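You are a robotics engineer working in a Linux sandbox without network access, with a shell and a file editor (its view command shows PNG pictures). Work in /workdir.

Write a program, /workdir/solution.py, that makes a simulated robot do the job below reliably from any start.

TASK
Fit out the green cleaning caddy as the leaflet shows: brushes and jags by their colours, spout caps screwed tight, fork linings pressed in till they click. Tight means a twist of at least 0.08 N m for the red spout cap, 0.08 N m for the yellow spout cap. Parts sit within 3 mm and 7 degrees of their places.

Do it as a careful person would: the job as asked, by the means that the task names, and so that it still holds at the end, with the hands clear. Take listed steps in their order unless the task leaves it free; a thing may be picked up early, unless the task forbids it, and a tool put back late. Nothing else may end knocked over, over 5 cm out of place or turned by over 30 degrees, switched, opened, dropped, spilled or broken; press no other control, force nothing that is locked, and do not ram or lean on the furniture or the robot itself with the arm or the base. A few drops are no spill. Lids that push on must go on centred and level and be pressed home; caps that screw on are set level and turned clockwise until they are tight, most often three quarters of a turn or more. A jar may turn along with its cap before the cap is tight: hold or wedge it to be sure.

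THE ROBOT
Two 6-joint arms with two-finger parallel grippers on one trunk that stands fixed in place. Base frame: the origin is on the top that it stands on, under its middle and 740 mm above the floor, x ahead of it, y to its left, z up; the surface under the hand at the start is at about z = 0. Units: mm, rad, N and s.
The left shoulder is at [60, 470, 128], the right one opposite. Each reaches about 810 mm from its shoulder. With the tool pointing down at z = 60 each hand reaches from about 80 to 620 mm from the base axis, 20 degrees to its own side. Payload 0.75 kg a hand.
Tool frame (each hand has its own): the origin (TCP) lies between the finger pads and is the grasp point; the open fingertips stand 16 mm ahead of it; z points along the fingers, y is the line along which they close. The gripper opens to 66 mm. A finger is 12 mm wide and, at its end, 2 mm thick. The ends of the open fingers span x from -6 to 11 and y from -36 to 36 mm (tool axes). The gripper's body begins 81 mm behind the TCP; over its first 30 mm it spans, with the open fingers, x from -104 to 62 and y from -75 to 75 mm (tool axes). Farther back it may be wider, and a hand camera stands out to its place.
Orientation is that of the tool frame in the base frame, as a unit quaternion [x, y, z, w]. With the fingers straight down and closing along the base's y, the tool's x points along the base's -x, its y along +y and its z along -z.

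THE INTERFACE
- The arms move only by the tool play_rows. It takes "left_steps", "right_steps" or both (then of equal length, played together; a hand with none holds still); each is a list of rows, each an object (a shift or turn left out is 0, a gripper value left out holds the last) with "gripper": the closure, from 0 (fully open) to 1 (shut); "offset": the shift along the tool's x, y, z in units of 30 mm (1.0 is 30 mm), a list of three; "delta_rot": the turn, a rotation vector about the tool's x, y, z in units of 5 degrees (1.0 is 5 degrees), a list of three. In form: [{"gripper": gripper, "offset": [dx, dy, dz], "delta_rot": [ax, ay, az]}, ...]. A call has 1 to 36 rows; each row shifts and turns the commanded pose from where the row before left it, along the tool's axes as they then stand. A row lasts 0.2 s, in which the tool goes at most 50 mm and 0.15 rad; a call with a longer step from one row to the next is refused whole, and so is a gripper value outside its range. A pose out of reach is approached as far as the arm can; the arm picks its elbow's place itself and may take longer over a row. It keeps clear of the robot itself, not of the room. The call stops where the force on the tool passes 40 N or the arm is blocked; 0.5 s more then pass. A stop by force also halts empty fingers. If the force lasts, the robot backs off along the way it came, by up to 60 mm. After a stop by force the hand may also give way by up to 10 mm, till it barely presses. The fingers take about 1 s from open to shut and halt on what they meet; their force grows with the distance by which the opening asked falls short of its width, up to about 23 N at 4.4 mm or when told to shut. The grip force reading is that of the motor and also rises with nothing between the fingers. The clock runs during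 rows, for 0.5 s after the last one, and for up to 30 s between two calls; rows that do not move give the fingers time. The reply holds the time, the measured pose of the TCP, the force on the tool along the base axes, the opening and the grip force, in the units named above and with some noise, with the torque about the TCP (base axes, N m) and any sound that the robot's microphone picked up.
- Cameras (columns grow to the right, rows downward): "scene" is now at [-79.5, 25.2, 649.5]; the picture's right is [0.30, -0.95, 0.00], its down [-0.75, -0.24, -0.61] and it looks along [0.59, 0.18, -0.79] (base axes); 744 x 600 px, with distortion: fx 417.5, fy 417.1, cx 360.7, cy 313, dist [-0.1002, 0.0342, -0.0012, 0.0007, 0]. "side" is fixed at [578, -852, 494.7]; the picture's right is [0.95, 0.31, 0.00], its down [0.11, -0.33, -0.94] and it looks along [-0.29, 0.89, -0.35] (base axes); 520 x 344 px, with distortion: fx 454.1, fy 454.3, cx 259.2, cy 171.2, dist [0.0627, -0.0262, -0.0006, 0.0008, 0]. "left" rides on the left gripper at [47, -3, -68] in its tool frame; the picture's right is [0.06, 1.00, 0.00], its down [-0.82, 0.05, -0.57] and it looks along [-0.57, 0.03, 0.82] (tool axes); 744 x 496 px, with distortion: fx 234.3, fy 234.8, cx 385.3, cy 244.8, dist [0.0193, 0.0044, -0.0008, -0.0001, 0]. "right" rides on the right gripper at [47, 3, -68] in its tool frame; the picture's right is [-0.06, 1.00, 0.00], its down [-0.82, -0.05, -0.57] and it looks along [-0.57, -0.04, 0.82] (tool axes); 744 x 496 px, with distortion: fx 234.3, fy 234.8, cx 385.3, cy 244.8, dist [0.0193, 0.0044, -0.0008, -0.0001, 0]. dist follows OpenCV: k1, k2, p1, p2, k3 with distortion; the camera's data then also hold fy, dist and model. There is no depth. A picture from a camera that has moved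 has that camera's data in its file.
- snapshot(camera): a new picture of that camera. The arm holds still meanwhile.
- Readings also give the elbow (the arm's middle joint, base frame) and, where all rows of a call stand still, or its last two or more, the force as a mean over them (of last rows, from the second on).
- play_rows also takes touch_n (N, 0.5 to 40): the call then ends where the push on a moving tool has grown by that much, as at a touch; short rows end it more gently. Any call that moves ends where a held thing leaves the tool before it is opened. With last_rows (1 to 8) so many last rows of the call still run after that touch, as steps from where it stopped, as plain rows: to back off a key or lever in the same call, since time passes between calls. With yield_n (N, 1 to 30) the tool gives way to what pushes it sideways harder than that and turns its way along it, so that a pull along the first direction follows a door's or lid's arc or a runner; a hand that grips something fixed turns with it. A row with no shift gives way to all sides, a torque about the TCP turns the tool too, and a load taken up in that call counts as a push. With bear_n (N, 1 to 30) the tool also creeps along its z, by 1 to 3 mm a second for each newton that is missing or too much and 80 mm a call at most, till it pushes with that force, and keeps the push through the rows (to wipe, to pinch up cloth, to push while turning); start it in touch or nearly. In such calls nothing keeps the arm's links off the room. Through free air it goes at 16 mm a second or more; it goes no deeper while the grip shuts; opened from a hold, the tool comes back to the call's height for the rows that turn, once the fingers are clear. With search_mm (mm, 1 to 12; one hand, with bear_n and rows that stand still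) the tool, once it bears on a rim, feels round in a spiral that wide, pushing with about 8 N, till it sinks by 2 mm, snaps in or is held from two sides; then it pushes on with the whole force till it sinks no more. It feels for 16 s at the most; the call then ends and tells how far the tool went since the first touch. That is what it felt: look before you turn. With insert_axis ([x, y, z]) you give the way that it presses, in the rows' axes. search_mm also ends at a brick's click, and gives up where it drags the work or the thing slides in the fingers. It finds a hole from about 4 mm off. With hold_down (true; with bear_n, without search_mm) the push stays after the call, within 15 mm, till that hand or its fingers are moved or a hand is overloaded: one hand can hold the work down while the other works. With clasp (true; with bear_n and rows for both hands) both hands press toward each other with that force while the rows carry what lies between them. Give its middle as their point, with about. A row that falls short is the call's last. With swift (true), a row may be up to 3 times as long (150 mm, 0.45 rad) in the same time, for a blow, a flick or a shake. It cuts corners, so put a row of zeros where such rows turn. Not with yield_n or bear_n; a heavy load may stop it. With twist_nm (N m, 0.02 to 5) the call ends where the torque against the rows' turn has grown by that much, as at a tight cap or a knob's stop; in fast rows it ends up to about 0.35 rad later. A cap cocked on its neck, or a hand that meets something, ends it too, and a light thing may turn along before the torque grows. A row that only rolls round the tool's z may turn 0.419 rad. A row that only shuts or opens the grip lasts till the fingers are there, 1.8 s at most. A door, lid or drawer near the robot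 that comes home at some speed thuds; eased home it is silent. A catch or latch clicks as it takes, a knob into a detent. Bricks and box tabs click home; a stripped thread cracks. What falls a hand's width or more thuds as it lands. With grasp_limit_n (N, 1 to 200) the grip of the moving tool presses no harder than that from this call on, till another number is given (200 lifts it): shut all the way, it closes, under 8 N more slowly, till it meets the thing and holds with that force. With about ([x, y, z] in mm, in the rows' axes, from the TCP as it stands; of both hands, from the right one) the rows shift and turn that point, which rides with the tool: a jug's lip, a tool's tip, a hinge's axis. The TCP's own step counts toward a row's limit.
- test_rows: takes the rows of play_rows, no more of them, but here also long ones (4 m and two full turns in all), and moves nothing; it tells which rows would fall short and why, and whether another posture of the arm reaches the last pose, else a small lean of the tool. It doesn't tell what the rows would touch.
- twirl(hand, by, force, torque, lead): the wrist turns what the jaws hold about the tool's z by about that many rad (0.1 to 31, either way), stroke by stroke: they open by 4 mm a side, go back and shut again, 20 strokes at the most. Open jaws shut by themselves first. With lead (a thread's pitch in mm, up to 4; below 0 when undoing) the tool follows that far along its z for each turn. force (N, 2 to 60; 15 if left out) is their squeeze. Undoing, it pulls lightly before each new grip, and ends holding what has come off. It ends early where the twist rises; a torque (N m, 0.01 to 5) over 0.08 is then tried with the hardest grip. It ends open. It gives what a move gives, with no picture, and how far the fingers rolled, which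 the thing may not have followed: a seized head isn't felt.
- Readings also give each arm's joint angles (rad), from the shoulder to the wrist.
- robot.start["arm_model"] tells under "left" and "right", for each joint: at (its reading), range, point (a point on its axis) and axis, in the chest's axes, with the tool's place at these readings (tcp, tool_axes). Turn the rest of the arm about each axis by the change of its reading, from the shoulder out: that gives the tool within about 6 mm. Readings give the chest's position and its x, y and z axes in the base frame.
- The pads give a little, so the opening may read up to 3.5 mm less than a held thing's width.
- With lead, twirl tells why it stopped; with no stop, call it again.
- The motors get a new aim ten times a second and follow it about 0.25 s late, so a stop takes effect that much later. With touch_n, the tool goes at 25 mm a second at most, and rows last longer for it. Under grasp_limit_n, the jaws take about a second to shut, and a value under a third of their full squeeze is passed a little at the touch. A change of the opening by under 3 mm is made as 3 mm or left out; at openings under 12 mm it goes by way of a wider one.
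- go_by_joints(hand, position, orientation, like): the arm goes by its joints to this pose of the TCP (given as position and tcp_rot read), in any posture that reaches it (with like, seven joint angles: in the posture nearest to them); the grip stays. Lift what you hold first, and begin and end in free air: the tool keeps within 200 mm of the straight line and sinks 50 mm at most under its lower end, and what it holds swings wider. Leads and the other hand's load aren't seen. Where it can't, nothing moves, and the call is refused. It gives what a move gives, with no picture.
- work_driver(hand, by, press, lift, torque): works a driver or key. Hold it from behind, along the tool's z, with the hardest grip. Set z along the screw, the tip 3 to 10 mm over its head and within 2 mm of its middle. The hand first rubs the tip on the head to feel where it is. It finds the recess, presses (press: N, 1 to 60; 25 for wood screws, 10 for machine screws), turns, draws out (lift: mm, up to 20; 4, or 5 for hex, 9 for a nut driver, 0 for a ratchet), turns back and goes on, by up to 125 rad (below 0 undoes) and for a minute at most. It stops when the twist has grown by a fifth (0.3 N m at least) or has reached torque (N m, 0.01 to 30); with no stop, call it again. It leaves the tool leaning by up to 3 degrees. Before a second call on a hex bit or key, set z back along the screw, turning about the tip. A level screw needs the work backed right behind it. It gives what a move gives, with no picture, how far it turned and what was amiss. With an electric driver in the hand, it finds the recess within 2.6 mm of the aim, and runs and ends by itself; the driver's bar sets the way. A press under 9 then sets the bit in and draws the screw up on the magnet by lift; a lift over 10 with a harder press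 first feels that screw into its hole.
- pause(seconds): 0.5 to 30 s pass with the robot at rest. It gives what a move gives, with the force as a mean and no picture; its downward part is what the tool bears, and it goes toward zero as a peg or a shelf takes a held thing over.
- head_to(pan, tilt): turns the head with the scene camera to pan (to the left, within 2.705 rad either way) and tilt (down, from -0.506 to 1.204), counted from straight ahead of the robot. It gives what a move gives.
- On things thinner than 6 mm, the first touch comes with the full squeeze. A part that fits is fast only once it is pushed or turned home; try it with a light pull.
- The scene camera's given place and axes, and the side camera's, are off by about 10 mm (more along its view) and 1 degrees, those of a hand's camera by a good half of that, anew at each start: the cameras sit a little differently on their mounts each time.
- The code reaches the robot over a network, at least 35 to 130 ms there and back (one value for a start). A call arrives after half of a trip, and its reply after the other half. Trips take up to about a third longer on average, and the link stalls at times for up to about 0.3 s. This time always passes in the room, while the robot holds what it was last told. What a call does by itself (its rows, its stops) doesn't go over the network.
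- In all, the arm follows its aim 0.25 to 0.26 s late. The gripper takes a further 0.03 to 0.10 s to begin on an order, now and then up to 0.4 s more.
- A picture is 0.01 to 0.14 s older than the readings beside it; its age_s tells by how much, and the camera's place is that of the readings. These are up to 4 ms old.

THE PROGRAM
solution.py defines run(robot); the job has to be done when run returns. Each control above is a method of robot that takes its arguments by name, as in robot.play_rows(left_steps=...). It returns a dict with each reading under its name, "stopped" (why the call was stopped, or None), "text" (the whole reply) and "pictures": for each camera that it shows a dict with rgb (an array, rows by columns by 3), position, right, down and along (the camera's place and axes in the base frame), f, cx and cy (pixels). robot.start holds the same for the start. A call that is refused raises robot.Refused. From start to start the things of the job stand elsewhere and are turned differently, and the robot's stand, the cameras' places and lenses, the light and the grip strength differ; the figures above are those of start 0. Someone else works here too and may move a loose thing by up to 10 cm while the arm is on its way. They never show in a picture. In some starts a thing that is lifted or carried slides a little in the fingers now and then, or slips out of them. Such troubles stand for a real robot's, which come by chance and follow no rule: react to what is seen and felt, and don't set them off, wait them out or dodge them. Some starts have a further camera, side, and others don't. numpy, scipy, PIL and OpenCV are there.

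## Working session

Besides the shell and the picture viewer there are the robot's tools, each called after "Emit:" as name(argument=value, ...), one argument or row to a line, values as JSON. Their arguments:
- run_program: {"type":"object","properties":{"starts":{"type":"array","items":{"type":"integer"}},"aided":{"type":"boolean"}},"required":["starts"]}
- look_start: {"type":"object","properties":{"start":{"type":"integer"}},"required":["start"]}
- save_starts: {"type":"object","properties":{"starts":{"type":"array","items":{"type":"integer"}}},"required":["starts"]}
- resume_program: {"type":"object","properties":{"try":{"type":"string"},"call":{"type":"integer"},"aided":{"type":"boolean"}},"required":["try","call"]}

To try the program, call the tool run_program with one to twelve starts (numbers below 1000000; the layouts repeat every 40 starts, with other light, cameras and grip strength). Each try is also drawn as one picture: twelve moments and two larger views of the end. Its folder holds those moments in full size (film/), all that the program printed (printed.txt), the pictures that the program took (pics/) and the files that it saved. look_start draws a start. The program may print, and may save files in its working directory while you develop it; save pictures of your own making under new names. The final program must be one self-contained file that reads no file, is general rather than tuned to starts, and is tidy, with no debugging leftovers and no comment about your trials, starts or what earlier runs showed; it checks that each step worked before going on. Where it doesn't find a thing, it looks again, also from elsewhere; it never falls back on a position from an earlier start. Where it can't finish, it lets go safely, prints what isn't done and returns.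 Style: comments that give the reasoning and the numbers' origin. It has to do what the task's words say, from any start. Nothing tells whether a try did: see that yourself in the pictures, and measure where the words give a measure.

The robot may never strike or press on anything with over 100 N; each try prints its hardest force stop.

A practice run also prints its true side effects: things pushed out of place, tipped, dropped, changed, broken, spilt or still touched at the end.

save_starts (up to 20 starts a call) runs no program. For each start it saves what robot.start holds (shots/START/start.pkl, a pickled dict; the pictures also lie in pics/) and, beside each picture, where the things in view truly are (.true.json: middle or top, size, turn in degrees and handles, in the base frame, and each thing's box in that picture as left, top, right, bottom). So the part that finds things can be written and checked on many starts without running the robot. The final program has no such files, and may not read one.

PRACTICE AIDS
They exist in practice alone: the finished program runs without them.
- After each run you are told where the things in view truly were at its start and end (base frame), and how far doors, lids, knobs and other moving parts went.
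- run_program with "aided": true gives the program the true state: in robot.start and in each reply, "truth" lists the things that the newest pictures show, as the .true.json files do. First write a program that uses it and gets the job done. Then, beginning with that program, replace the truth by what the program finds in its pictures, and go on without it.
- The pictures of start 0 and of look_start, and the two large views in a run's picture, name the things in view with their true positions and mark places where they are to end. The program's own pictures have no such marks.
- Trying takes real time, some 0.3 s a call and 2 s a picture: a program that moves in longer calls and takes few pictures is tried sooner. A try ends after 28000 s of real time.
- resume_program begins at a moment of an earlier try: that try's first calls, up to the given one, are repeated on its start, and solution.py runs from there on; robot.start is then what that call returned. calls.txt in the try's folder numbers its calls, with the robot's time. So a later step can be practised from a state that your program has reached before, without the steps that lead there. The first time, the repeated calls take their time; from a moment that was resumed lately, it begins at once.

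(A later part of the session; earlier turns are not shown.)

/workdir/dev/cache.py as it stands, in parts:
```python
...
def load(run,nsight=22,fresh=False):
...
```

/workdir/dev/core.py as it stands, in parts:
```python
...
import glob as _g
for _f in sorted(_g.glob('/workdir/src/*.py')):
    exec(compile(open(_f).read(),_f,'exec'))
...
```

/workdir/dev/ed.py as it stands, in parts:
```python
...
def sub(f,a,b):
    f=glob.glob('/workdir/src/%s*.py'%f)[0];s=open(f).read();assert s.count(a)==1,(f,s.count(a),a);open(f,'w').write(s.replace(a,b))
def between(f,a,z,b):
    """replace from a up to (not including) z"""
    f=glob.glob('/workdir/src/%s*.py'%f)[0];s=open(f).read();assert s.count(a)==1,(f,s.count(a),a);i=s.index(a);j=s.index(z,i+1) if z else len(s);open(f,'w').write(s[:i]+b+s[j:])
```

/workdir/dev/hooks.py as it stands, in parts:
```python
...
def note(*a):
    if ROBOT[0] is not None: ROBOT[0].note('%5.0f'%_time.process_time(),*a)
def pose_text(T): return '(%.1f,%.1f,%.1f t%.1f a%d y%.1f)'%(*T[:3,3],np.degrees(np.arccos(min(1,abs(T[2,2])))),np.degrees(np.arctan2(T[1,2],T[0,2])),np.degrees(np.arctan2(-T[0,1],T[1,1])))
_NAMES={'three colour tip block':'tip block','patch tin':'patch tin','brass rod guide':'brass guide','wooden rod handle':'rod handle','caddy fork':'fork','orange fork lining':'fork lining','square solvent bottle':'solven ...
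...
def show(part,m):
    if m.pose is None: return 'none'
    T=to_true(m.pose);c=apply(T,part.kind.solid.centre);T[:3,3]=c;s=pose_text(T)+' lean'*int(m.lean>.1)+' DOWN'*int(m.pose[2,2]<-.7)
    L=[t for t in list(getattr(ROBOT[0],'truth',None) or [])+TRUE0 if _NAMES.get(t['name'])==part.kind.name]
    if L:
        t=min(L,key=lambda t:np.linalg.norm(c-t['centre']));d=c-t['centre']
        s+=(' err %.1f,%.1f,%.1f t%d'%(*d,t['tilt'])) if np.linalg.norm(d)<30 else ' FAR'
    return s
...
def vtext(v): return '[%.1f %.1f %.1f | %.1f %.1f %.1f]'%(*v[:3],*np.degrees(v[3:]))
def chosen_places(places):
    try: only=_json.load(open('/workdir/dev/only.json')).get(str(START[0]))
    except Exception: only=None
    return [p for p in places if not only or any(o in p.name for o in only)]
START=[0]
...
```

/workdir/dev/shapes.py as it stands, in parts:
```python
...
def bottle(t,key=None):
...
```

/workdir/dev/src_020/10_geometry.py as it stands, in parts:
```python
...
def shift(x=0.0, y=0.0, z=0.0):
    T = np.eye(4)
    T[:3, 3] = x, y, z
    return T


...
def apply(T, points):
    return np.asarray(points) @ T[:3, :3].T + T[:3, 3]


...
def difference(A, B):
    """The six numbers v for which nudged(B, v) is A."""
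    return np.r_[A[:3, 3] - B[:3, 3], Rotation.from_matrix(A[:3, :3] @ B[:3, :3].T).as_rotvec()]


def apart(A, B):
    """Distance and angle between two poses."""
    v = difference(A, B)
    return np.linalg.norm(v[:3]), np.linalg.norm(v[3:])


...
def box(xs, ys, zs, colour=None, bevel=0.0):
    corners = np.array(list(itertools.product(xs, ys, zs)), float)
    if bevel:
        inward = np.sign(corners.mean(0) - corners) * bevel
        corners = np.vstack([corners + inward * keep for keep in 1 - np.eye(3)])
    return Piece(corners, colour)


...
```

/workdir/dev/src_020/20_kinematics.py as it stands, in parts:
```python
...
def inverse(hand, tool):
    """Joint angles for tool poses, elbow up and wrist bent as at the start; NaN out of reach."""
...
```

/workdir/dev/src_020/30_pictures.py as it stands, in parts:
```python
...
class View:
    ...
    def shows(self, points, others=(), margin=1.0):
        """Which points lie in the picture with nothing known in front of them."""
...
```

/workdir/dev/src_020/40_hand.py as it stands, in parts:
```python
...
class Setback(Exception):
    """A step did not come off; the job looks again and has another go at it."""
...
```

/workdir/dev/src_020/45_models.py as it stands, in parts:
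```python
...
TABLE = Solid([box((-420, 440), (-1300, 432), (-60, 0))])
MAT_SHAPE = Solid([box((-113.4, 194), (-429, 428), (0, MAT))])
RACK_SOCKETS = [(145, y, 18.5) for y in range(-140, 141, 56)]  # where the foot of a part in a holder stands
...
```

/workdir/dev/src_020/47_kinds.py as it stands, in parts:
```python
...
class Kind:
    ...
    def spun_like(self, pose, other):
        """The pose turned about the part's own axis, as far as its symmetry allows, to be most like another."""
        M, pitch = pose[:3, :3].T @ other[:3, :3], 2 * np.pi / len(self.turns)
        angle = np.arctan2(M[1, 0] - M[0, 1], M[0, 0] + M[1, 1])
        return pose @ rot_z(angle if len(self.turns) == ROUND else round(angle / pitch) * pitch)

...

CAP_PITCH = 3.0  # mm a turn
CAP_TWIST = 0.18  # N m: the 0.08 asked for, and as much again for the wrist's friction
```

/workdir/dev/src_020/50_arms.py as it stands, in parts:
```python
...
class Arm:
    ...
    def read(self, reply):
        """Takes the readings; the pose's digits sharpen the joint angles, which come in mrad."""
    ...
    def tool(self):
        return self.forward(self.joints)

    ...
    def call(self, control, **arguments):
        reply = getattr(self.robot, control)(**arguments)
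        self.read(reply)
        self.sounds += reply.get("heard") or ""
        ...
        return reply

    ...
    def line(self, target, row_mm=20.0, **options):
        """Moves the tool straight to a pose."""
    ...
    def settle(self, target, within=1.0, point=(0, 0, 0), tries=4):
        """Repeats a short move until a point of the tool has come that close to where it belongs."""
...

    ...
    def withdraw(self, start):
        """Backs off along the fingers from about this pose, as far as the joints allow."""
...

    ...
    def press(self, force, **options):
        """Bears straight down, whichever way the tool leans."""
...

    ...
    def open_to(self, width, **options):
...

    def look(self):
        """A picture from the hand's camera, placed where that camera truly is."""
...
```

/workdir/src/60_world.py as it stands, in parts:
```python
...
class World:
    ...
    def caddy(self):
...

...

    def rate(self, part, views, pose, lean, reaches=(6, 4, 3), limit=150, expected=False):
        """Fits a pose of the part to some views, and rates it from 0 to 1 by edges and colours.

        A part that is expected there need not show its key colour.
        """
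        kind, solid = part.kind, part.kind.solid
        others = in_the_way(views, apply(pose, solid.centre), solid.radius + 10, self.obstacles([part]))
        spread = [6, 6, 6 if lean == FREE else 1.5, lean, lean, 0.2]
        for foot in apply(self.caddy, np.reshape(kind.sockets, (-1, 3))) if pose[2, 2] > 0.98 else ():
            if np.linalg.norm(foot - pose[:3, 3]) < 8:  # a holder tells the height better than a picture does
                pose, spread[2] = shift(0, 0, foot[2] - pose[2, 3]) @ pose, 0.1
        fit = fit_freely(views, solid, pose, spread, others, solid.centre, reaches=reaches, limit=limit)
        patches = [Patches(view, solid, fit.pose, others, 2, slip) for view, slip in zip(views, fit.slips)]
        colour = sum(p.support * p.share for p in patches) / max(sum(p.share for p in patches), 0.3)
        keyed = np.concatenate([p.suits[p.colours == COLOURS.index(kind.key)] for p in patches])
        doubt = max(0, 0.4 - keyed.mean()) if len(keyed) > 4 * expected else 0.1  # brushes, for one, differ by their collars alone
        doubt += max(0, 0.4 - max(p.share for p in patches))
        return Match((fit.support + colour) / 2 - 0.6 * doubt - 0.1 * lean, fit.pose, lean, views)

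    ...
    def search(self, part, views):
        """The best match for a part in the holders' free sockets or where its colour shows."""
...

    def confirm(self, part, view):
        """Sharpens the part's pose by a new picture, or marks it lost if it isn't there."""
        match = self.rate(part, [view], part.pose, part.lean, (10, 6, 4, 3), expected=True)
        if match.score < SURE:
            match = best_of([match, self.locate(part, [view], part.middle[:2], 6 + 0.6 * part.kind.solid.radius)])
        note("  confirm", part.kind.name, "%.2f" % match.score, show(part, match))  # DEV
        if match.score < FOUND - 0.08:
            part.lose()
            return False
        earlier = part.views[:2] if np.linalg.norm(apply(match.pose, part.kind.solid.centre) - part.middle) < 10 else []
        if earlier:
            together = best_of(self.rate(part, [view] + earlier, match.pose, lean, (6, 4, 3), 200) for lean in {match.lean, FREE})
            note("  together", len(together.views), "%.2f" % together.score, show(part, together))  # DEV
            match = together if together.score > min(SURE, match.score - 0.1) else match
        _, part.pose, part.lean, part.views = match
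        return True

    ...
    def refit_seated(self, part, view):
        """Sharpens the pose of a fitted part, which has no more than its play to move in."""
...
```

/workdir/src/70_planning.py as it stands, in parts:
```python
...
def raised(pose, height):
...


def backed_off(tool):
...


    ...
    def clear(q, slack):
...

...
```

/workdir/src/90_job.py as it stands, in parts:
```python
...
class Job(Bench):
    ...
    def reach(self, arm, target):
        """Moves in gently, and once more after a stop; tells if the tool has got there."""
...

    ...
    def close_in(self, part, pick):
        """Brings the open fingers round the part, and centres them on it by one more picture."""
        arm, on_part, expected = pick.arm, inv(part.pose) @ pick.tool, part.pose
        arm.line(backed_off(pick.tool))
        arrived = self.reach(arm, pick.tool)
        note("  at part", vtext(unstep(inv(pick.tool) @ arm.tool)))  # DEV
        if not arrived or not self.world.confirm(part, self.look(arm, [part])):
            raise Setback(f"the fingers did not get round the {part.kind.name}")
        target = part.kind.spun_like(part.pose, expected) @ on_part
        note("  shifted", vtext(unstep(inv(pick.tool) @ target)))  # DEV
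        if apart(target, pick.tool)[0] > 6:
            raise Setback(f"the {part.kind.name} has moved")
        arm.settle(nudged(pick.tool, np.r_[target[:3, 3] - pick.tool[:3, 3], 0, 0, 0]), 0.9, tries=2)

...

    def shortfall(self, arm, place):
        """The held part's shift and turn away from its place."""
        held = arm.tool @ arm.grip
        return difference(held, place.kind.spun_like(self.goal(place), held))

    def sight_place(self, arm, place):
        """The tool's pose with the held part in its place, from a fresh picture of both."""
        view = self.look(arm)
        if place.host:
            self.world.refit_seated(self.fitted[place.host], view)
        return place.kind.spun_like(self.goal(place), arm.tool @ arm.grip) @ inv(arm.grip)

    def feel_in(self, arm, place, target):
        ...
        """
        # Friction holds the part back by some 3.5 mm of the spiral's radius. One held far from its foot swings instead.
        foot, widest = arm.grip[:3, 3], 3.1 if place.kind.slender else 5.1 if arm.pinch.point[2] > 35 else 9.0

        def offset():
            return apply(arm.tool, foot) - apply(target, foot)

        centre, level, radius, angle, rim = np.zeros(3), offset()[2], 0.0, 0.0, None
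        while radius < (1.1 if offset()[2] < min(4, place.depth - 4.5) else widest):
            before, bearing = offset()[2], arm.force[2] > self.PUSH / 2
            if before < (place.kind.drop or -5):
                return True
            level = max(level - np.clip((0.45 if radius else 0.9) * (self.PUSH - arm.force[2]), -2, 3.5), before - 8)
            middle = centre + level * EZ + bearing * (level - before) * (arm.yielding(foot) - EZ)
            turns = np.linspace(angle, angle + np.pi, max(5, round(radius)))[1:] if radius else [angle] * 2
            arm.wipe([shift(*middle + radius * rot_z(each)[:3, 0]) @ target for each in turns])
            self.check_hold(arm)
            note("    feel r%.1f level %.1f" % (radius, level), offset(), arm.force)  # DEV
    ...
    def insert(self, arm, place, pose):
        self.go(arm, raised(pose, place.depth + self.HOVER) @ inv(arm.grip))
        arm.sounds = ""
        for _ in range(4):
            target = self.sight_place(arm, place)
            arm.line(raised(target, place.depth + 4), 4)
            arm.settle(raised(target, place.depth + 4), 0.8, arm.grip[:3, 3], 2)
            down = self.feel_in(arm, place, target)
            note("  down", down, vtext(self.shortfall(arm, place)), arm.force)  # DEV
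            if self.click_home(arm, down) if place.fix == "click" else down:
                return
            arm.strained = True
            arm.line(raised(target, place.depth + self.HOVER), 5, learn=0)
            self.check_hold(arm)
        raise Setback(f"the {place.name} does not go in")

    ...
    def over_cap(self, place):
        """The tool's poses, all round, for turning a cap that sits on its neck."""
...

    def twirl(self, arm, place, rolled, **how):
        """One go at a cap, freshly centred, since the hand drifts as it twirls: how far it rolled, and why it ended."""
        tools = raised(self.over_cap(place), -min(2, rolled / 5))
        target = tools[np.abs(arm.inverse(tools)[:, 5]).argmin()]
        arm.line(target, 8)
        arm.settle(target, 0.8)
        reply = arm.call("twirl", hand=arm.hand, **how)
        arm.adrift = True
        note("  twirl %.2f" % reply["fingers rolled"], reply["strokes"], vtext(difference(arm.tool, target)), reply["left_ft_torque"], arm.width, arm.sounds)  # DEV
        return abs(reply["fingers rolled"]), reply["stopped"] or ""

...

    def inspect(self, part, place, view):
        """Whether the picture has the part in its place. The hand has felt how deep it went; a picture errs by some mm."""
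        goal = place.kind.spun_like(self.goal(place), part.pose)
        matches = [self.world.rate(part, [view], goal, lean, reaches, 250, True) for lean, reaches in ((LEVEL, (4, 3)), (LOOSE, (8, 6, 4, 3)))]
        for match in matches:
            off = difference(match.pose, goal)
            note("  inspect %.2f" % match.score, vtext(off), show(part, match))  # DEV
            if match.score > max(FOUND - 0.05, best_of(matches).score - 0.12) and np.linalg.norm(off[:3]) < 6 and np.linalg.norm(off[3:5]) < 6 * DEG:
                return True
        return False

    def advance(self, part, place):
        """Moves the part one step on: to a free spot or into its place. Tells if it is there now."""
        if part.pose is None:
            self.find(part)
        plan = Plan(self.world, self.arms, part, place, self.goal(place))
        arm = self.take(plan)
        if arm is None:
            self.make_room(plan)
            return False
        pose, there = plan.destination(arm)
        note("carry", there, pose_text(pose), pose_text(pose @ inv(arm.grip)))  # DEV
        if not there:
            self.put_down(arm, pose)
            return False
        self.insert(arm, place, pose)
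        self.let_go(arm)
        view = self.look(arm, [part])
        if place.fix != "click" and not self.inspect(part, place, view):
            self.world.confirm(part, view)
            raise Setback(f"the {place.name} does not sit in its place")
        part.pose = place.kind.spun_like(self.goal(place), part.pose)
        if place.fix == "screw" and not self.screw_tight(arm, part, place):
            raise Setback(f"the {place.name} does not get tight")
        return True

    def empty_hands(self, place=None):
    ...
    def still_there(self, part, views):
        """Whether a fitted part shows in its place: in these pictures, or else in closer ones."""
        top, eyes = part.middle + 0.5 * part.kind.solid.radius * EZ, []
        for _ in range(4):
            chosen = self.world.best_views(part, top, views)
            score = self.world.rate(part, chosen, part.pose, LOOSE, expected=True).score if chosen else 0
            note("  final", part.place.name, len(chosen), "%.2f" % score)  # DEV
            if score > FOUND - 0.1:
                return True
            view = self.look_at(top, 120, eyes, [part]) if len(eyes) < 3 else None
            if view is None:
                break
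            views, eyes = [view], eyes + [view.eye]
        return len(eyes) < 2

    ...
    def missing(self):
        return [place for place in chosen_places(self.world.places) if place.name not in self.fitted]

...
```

```bash
cd /workdir/dev; cat > e6.py <<'EOF'
from ed import *
sub('45','box((-113.4, 194), (-429, 428), (0, MAT))','box((-113.4, 194), (-429, 428), (-60, MAT))')
sub('60','limit=150, expected=False):','limit=150, sliver=0):')
sub('60','        A part that is expected there need not show its key colour.\n','        A `sliver` of its key colour, up to that many samples, is not judged: that suits a part that is expected there.\n')
sub('60','len(keyed) > 4 * expected','len(keyed) > sliver')
sub('60','def confirm(self, part, view):','def confirm(self, part, view, sliver=4):')
sub('60','(10, 6, 4, 3), expected=True)','(10, 6, 4, 3), sliver=sliver)')
sub('90','LOOSE, expected=True)','LOOSE, sliver=4)')
sub('90','reaches, 250, True)','reaches, 250, 4)')
sub('90','if not arrived or not self.world.confirm(part, self.look(arm, [part])):','if not arrived or not self.world.confirm(part, self.look(arm, [part]), np.inf):  # seen end-on, a brush hides its collar')
sub('90','''        while radius < (1.1 if offset()[2] < min(4, place.depth - 4.5) else widest):
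''','''        for _ in range(60):
            if radius >= (1.1 if offset()[2] < min(4, place.depth - 4.5) else widest):
                break
''')
between('90','    def twirl(self','    def inspect(','''    def turning_pose(self, arm, place):
        """The one of those that leaves the wrist the most room to roll."""
        tools = self.over_cap(place)
        return tools[np.abs(arm.inverse(tools)[:, 5]).argmin()]

    def twirl(self, arm, place, rolled, **how):
        """One go at a cap, freshly centred, since the hand drifts as it twirls: how far it rolled, and why it ended."""
        target = raised(self.turning_pose(arm, place), -min(2, rolled / 5))
        arm.line(target, 8)
        arm.settle(target, 0.8)
        reply = arm.call("twirl", hand=arm.hand, **how)
        arm.adrift = True
        note("  twirl %.2f" % reply["fingers rolled"], reply["strokes"], vtext(difference(arm.tool, target)), reply["left_ft_torque"], arm.width, arm.sounds)  # DEV
        return abs(reply["fingers rolled"]), reply["stopped"] or ""

    def leave_cap(self, arm):
        arm.open_to(CAP_OPENING)
        arm.withdraw(arm.tool)

    def check_cap(self, arm, part, place):
        """Tells if the cap is on its bottle after a go. Pads that slip on a cap walk off it and can
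        lever the bottle up in its pocket, where it sticks askew: then it is set straight again."""
        target, goal = self.turning_pose(arm, place), part.pose
        walked = apart(arm.tool, target)[0] > 7
        self.leave_cap(arm)
        view = self.look(arm, [part])
        if not walked and self.inspect(part, place, view):
            return True
        if not self.world.confirm(part, view):
            return False
        aside = (part.middle - apply(goal, part.kind.solid.centre)) * (1, 1, 0)
        if np.linalg.norm(aside) > 18:
            return False
        note("  straighten", aside)  # DEV
        part.pose = goal
        arm.line(shift(*aside) @ backed_off(target))
        if self.reach(arm, shift(*aside) @ target):
            arm.open_to(0)
            arm.line(target, 3, learn=0)
            arm.press(8)
        self.leave_cap(arm)
        return True

    def screw_tight(self, arm, part, place):
        """Turns a cap that sits on its neck, from straight above; the square pocket holds the bottle.

        The cap is tight when it meets the full twist at the end of its thread or, a little short of
        that, in two goes running. One that jams early, or never gets tight, is undone, so that it
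        can be lifted off.
        """
        arm.open_to(CAP_OPENING)
        self.go(arm, backed_off(self.turning_pose(arm, place)))
        self.world.refit_seated(self.fitted[place.host], self.look(arm, [part]))
        stops, rolled = 0, 0.0
        for _ in range(9):
            roll, end = self.twirl(arm, place, rolled, by=5.0, force=15, torque=CAP_TWIST, lead=CAP_PITCH)
            rolled += roll
            slipped_at = re.search(r"about ([\\d.]+) N m", end)
            firm = float(slipped_at.group(1)) > 1.25 * TIGHT if slipped_at else "twist" in end
            stops = 1 + stops * (roll < 1.2) if firm else 0
            if end and not self.check_cap(arm, part, place):
                return False
            if rolled > (np.inf, THREAD, 0.65 * THREAD)[stops]:
                return True
            if stops == 2:
                break
        for left in np.arange(min(rolled, THREAD + 1.5) + 2, 0, -5):
            self.twirl(arm, place, left, by=-5.0, force=25, torque=1.0)
        self.leave_cap(arm)
        return False

''')
between('47','CAP_PITCH =',None,'''CAP_PITCH, THREAD = 3.0, 12.4  # mm a turn, and rad from the thread's start to its end: just short of two turns
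CAP_OPENING = 49.0  # 11 mm to spare on each side of a cap
TIGHT = 0.08  # N m, as the task asks
CAP_TWIST = 0.15  # well over that, since the twist is reckoned from the motors, but short of where the pads slip
''')
EOF
python3 e6.py; python3 -c "import core"; sed -n 1,40p ../src/10_geometry.py
```

```text
import collections
import contextlib
import functools
import itertools
import re

import cv2
import numpy as np
from scipy.sparse.csgraph import dijkstra
from scipy.spatial import ConvexHull
from scipy.spatial.transform import Rotation

cv2.setNumThreads(1)


# ======================================================================================
# Poses (4 x 4 matrices, mm and rad) and solids made of convex pieces
# ======================================================================================

EX, EY, EZ = np.eye(3)
DEG = np.pi / 180


def unit(v):
    v = np.asarray(v, float)
    return v / np.maximum(np.linalg.norm(v, axis=-1, keepdims=True), 1e-12)


def shift(x=0.0, y=0.0, z=0.0):
    T = np.eye(4)
    T[:3, 3] = x, y, z
    return T


def turn(rotvec):
    T = np.eye(4)
    T[:3, :3] = cv2.Rodrigues(np.asarray(rotvec, float))[0]
    return T
```

```bash
cd /workdir/dev; cat > e7.py <<'EOF'
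from ed import *
sub('90','''            if end and not self.check_cap(arm, part, place):
                return False
            if rolled > (np.inf, THREAD, 0.65 * THREAD)[stops]:
                return True
''','''            tight = rolled > (np.inf, THREAD, 0.65 * THREAD)[stops]
            there = not end or self.check_cap(arm, part, place)
            if tight or not there:
                return tight
''')
sub('90','''        part.pose = place.kind.spun_like(self.goal(place), part.pose)
        if place.fix == "screw" and not self.screw_tight(arm, part, place):
            raise Setback(f"the {place.name} does not get tight")
        return True
''','''        seated = part.pose = place.kind.spun_like(self.goal(place), part.pose)
        if place.fix == "screw" and not self.screw_tight(arm, part, place):
            raise Setback(f"the {place.name} does not get tight")
        part.pose = seated
        return True
''')
between('90','    def shortfall(','    def sight_place','')
sub('90','vtext(self.shortfall(arm, place))','vtext(shortfall(self, arm, place))')
EOF
python3 e7.py; cat >> hooks.py <<'EOF'
def shortfall(job,arm,place):
    held=arm.tool@arm.grip
    return difference(held,place.kind.spun_like(job.goal(place),held))
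def _test(name):
    try: return name in _json.load(open('/workdir/dev/tests.json')).get(str(START[0]),[])
    except Exception: return False
_screw=Job.screw_tight;_count=[0]
def _screwspy(self,arm,part,place):
    global THREAD
    _count[0]+=1;keep=THREAD
    if _test('undo') and _count[0]==1: THREAD=30.
    try: return _screw(self,arm,part,place)
    finally: THREAD=keep
Job.screw_tight=_screwspy
_check=Job.check_cap
def _checkspy(self,arm,part,place):
    if _test('straighten'): arm.open_to(CAP_OPENING);arm.line(shift(0,0,9)@arm.tool,5)
    return _check(self,arm,part,place)
Job.check_cap=_checkspy
EOF
cat > build.py <<'EOF'
"""src/*.py -> one self-contained file"""
import glob,re,sys,ast
text='\n\n'.join(''.join(l for l in open(f) if not l.rstrip().endswith('# DEV')) for f in sorted(glob.glob('/workdir/src/*.py')))
text=text.replace('chosen_places(self.world.places)','self.world.places')
text=re.sub(r'\n{4,}','\n\n\n',text)
ast.parse(text)
out=sys.argv[1] if len(sys.argv)>1 else '/workdir/dev/final.py'
open(out,'w').write(text)
names=set(re.findall(r'(?:def|class) (\w+)',text))|set(re.findall(r'^([A-Z_]+)\b',text,re.M))|set(re.findall(r'self\.(\w+)',text))|set(re.findall(r'import (\w+)',text))
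print(len(text.splitlines()),'lines; used once:',[n for n in sorted(names) if len(re.findall(r'\b%s\b'%n,text))<2])
print([w for w in('note(','truth','DEV','show(','vtext','pose_text','open(') if re.search(r'\b'+re.escape(w),text)])
EOF
python3 - <<'EOF'
f='/workdir/src/10_geometry.py';s=open(f).read()
head='''"""Fits out the green cleaning caddy as its leaflet shows.

1. The head's camera finds the caddy. Both hand cameras then view it from several postures, which
   gives the arms' joint errors and the caddy's place to about a millimetre.
2. The loose parts are found by fitting models of their shapes and colours to the hands' pictures.
3. Place by place, in the leaflet's order, a part is looked at again, gripped, put down and
   regripped where one grasp won't do, and felt into its hole with a light push. Caps are twirled
   until the twist rises; linings are pressed until they click.
4. Each step is checked by eye, by touch or by ear, and a setback leads to a new look and another
   go. At the end the whole caddy is looked over, and the hands move clear.
"""

'''
if not s.startswith('"""'): open(f,'w').write(head+s)
EOF
python3 build.py; echo '{"41":["solvent","red cap"],"42":["oil","yellow cap"]}' > only.json; echo '{"41":["undo"],"42":["straighten"]}' > tests.json; python3 -m pyflakes final.py 2>&1 | head
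```

```text
2451 lines; used once: ['numpy']
['truth']
python3.13: No module named pyflakes
```

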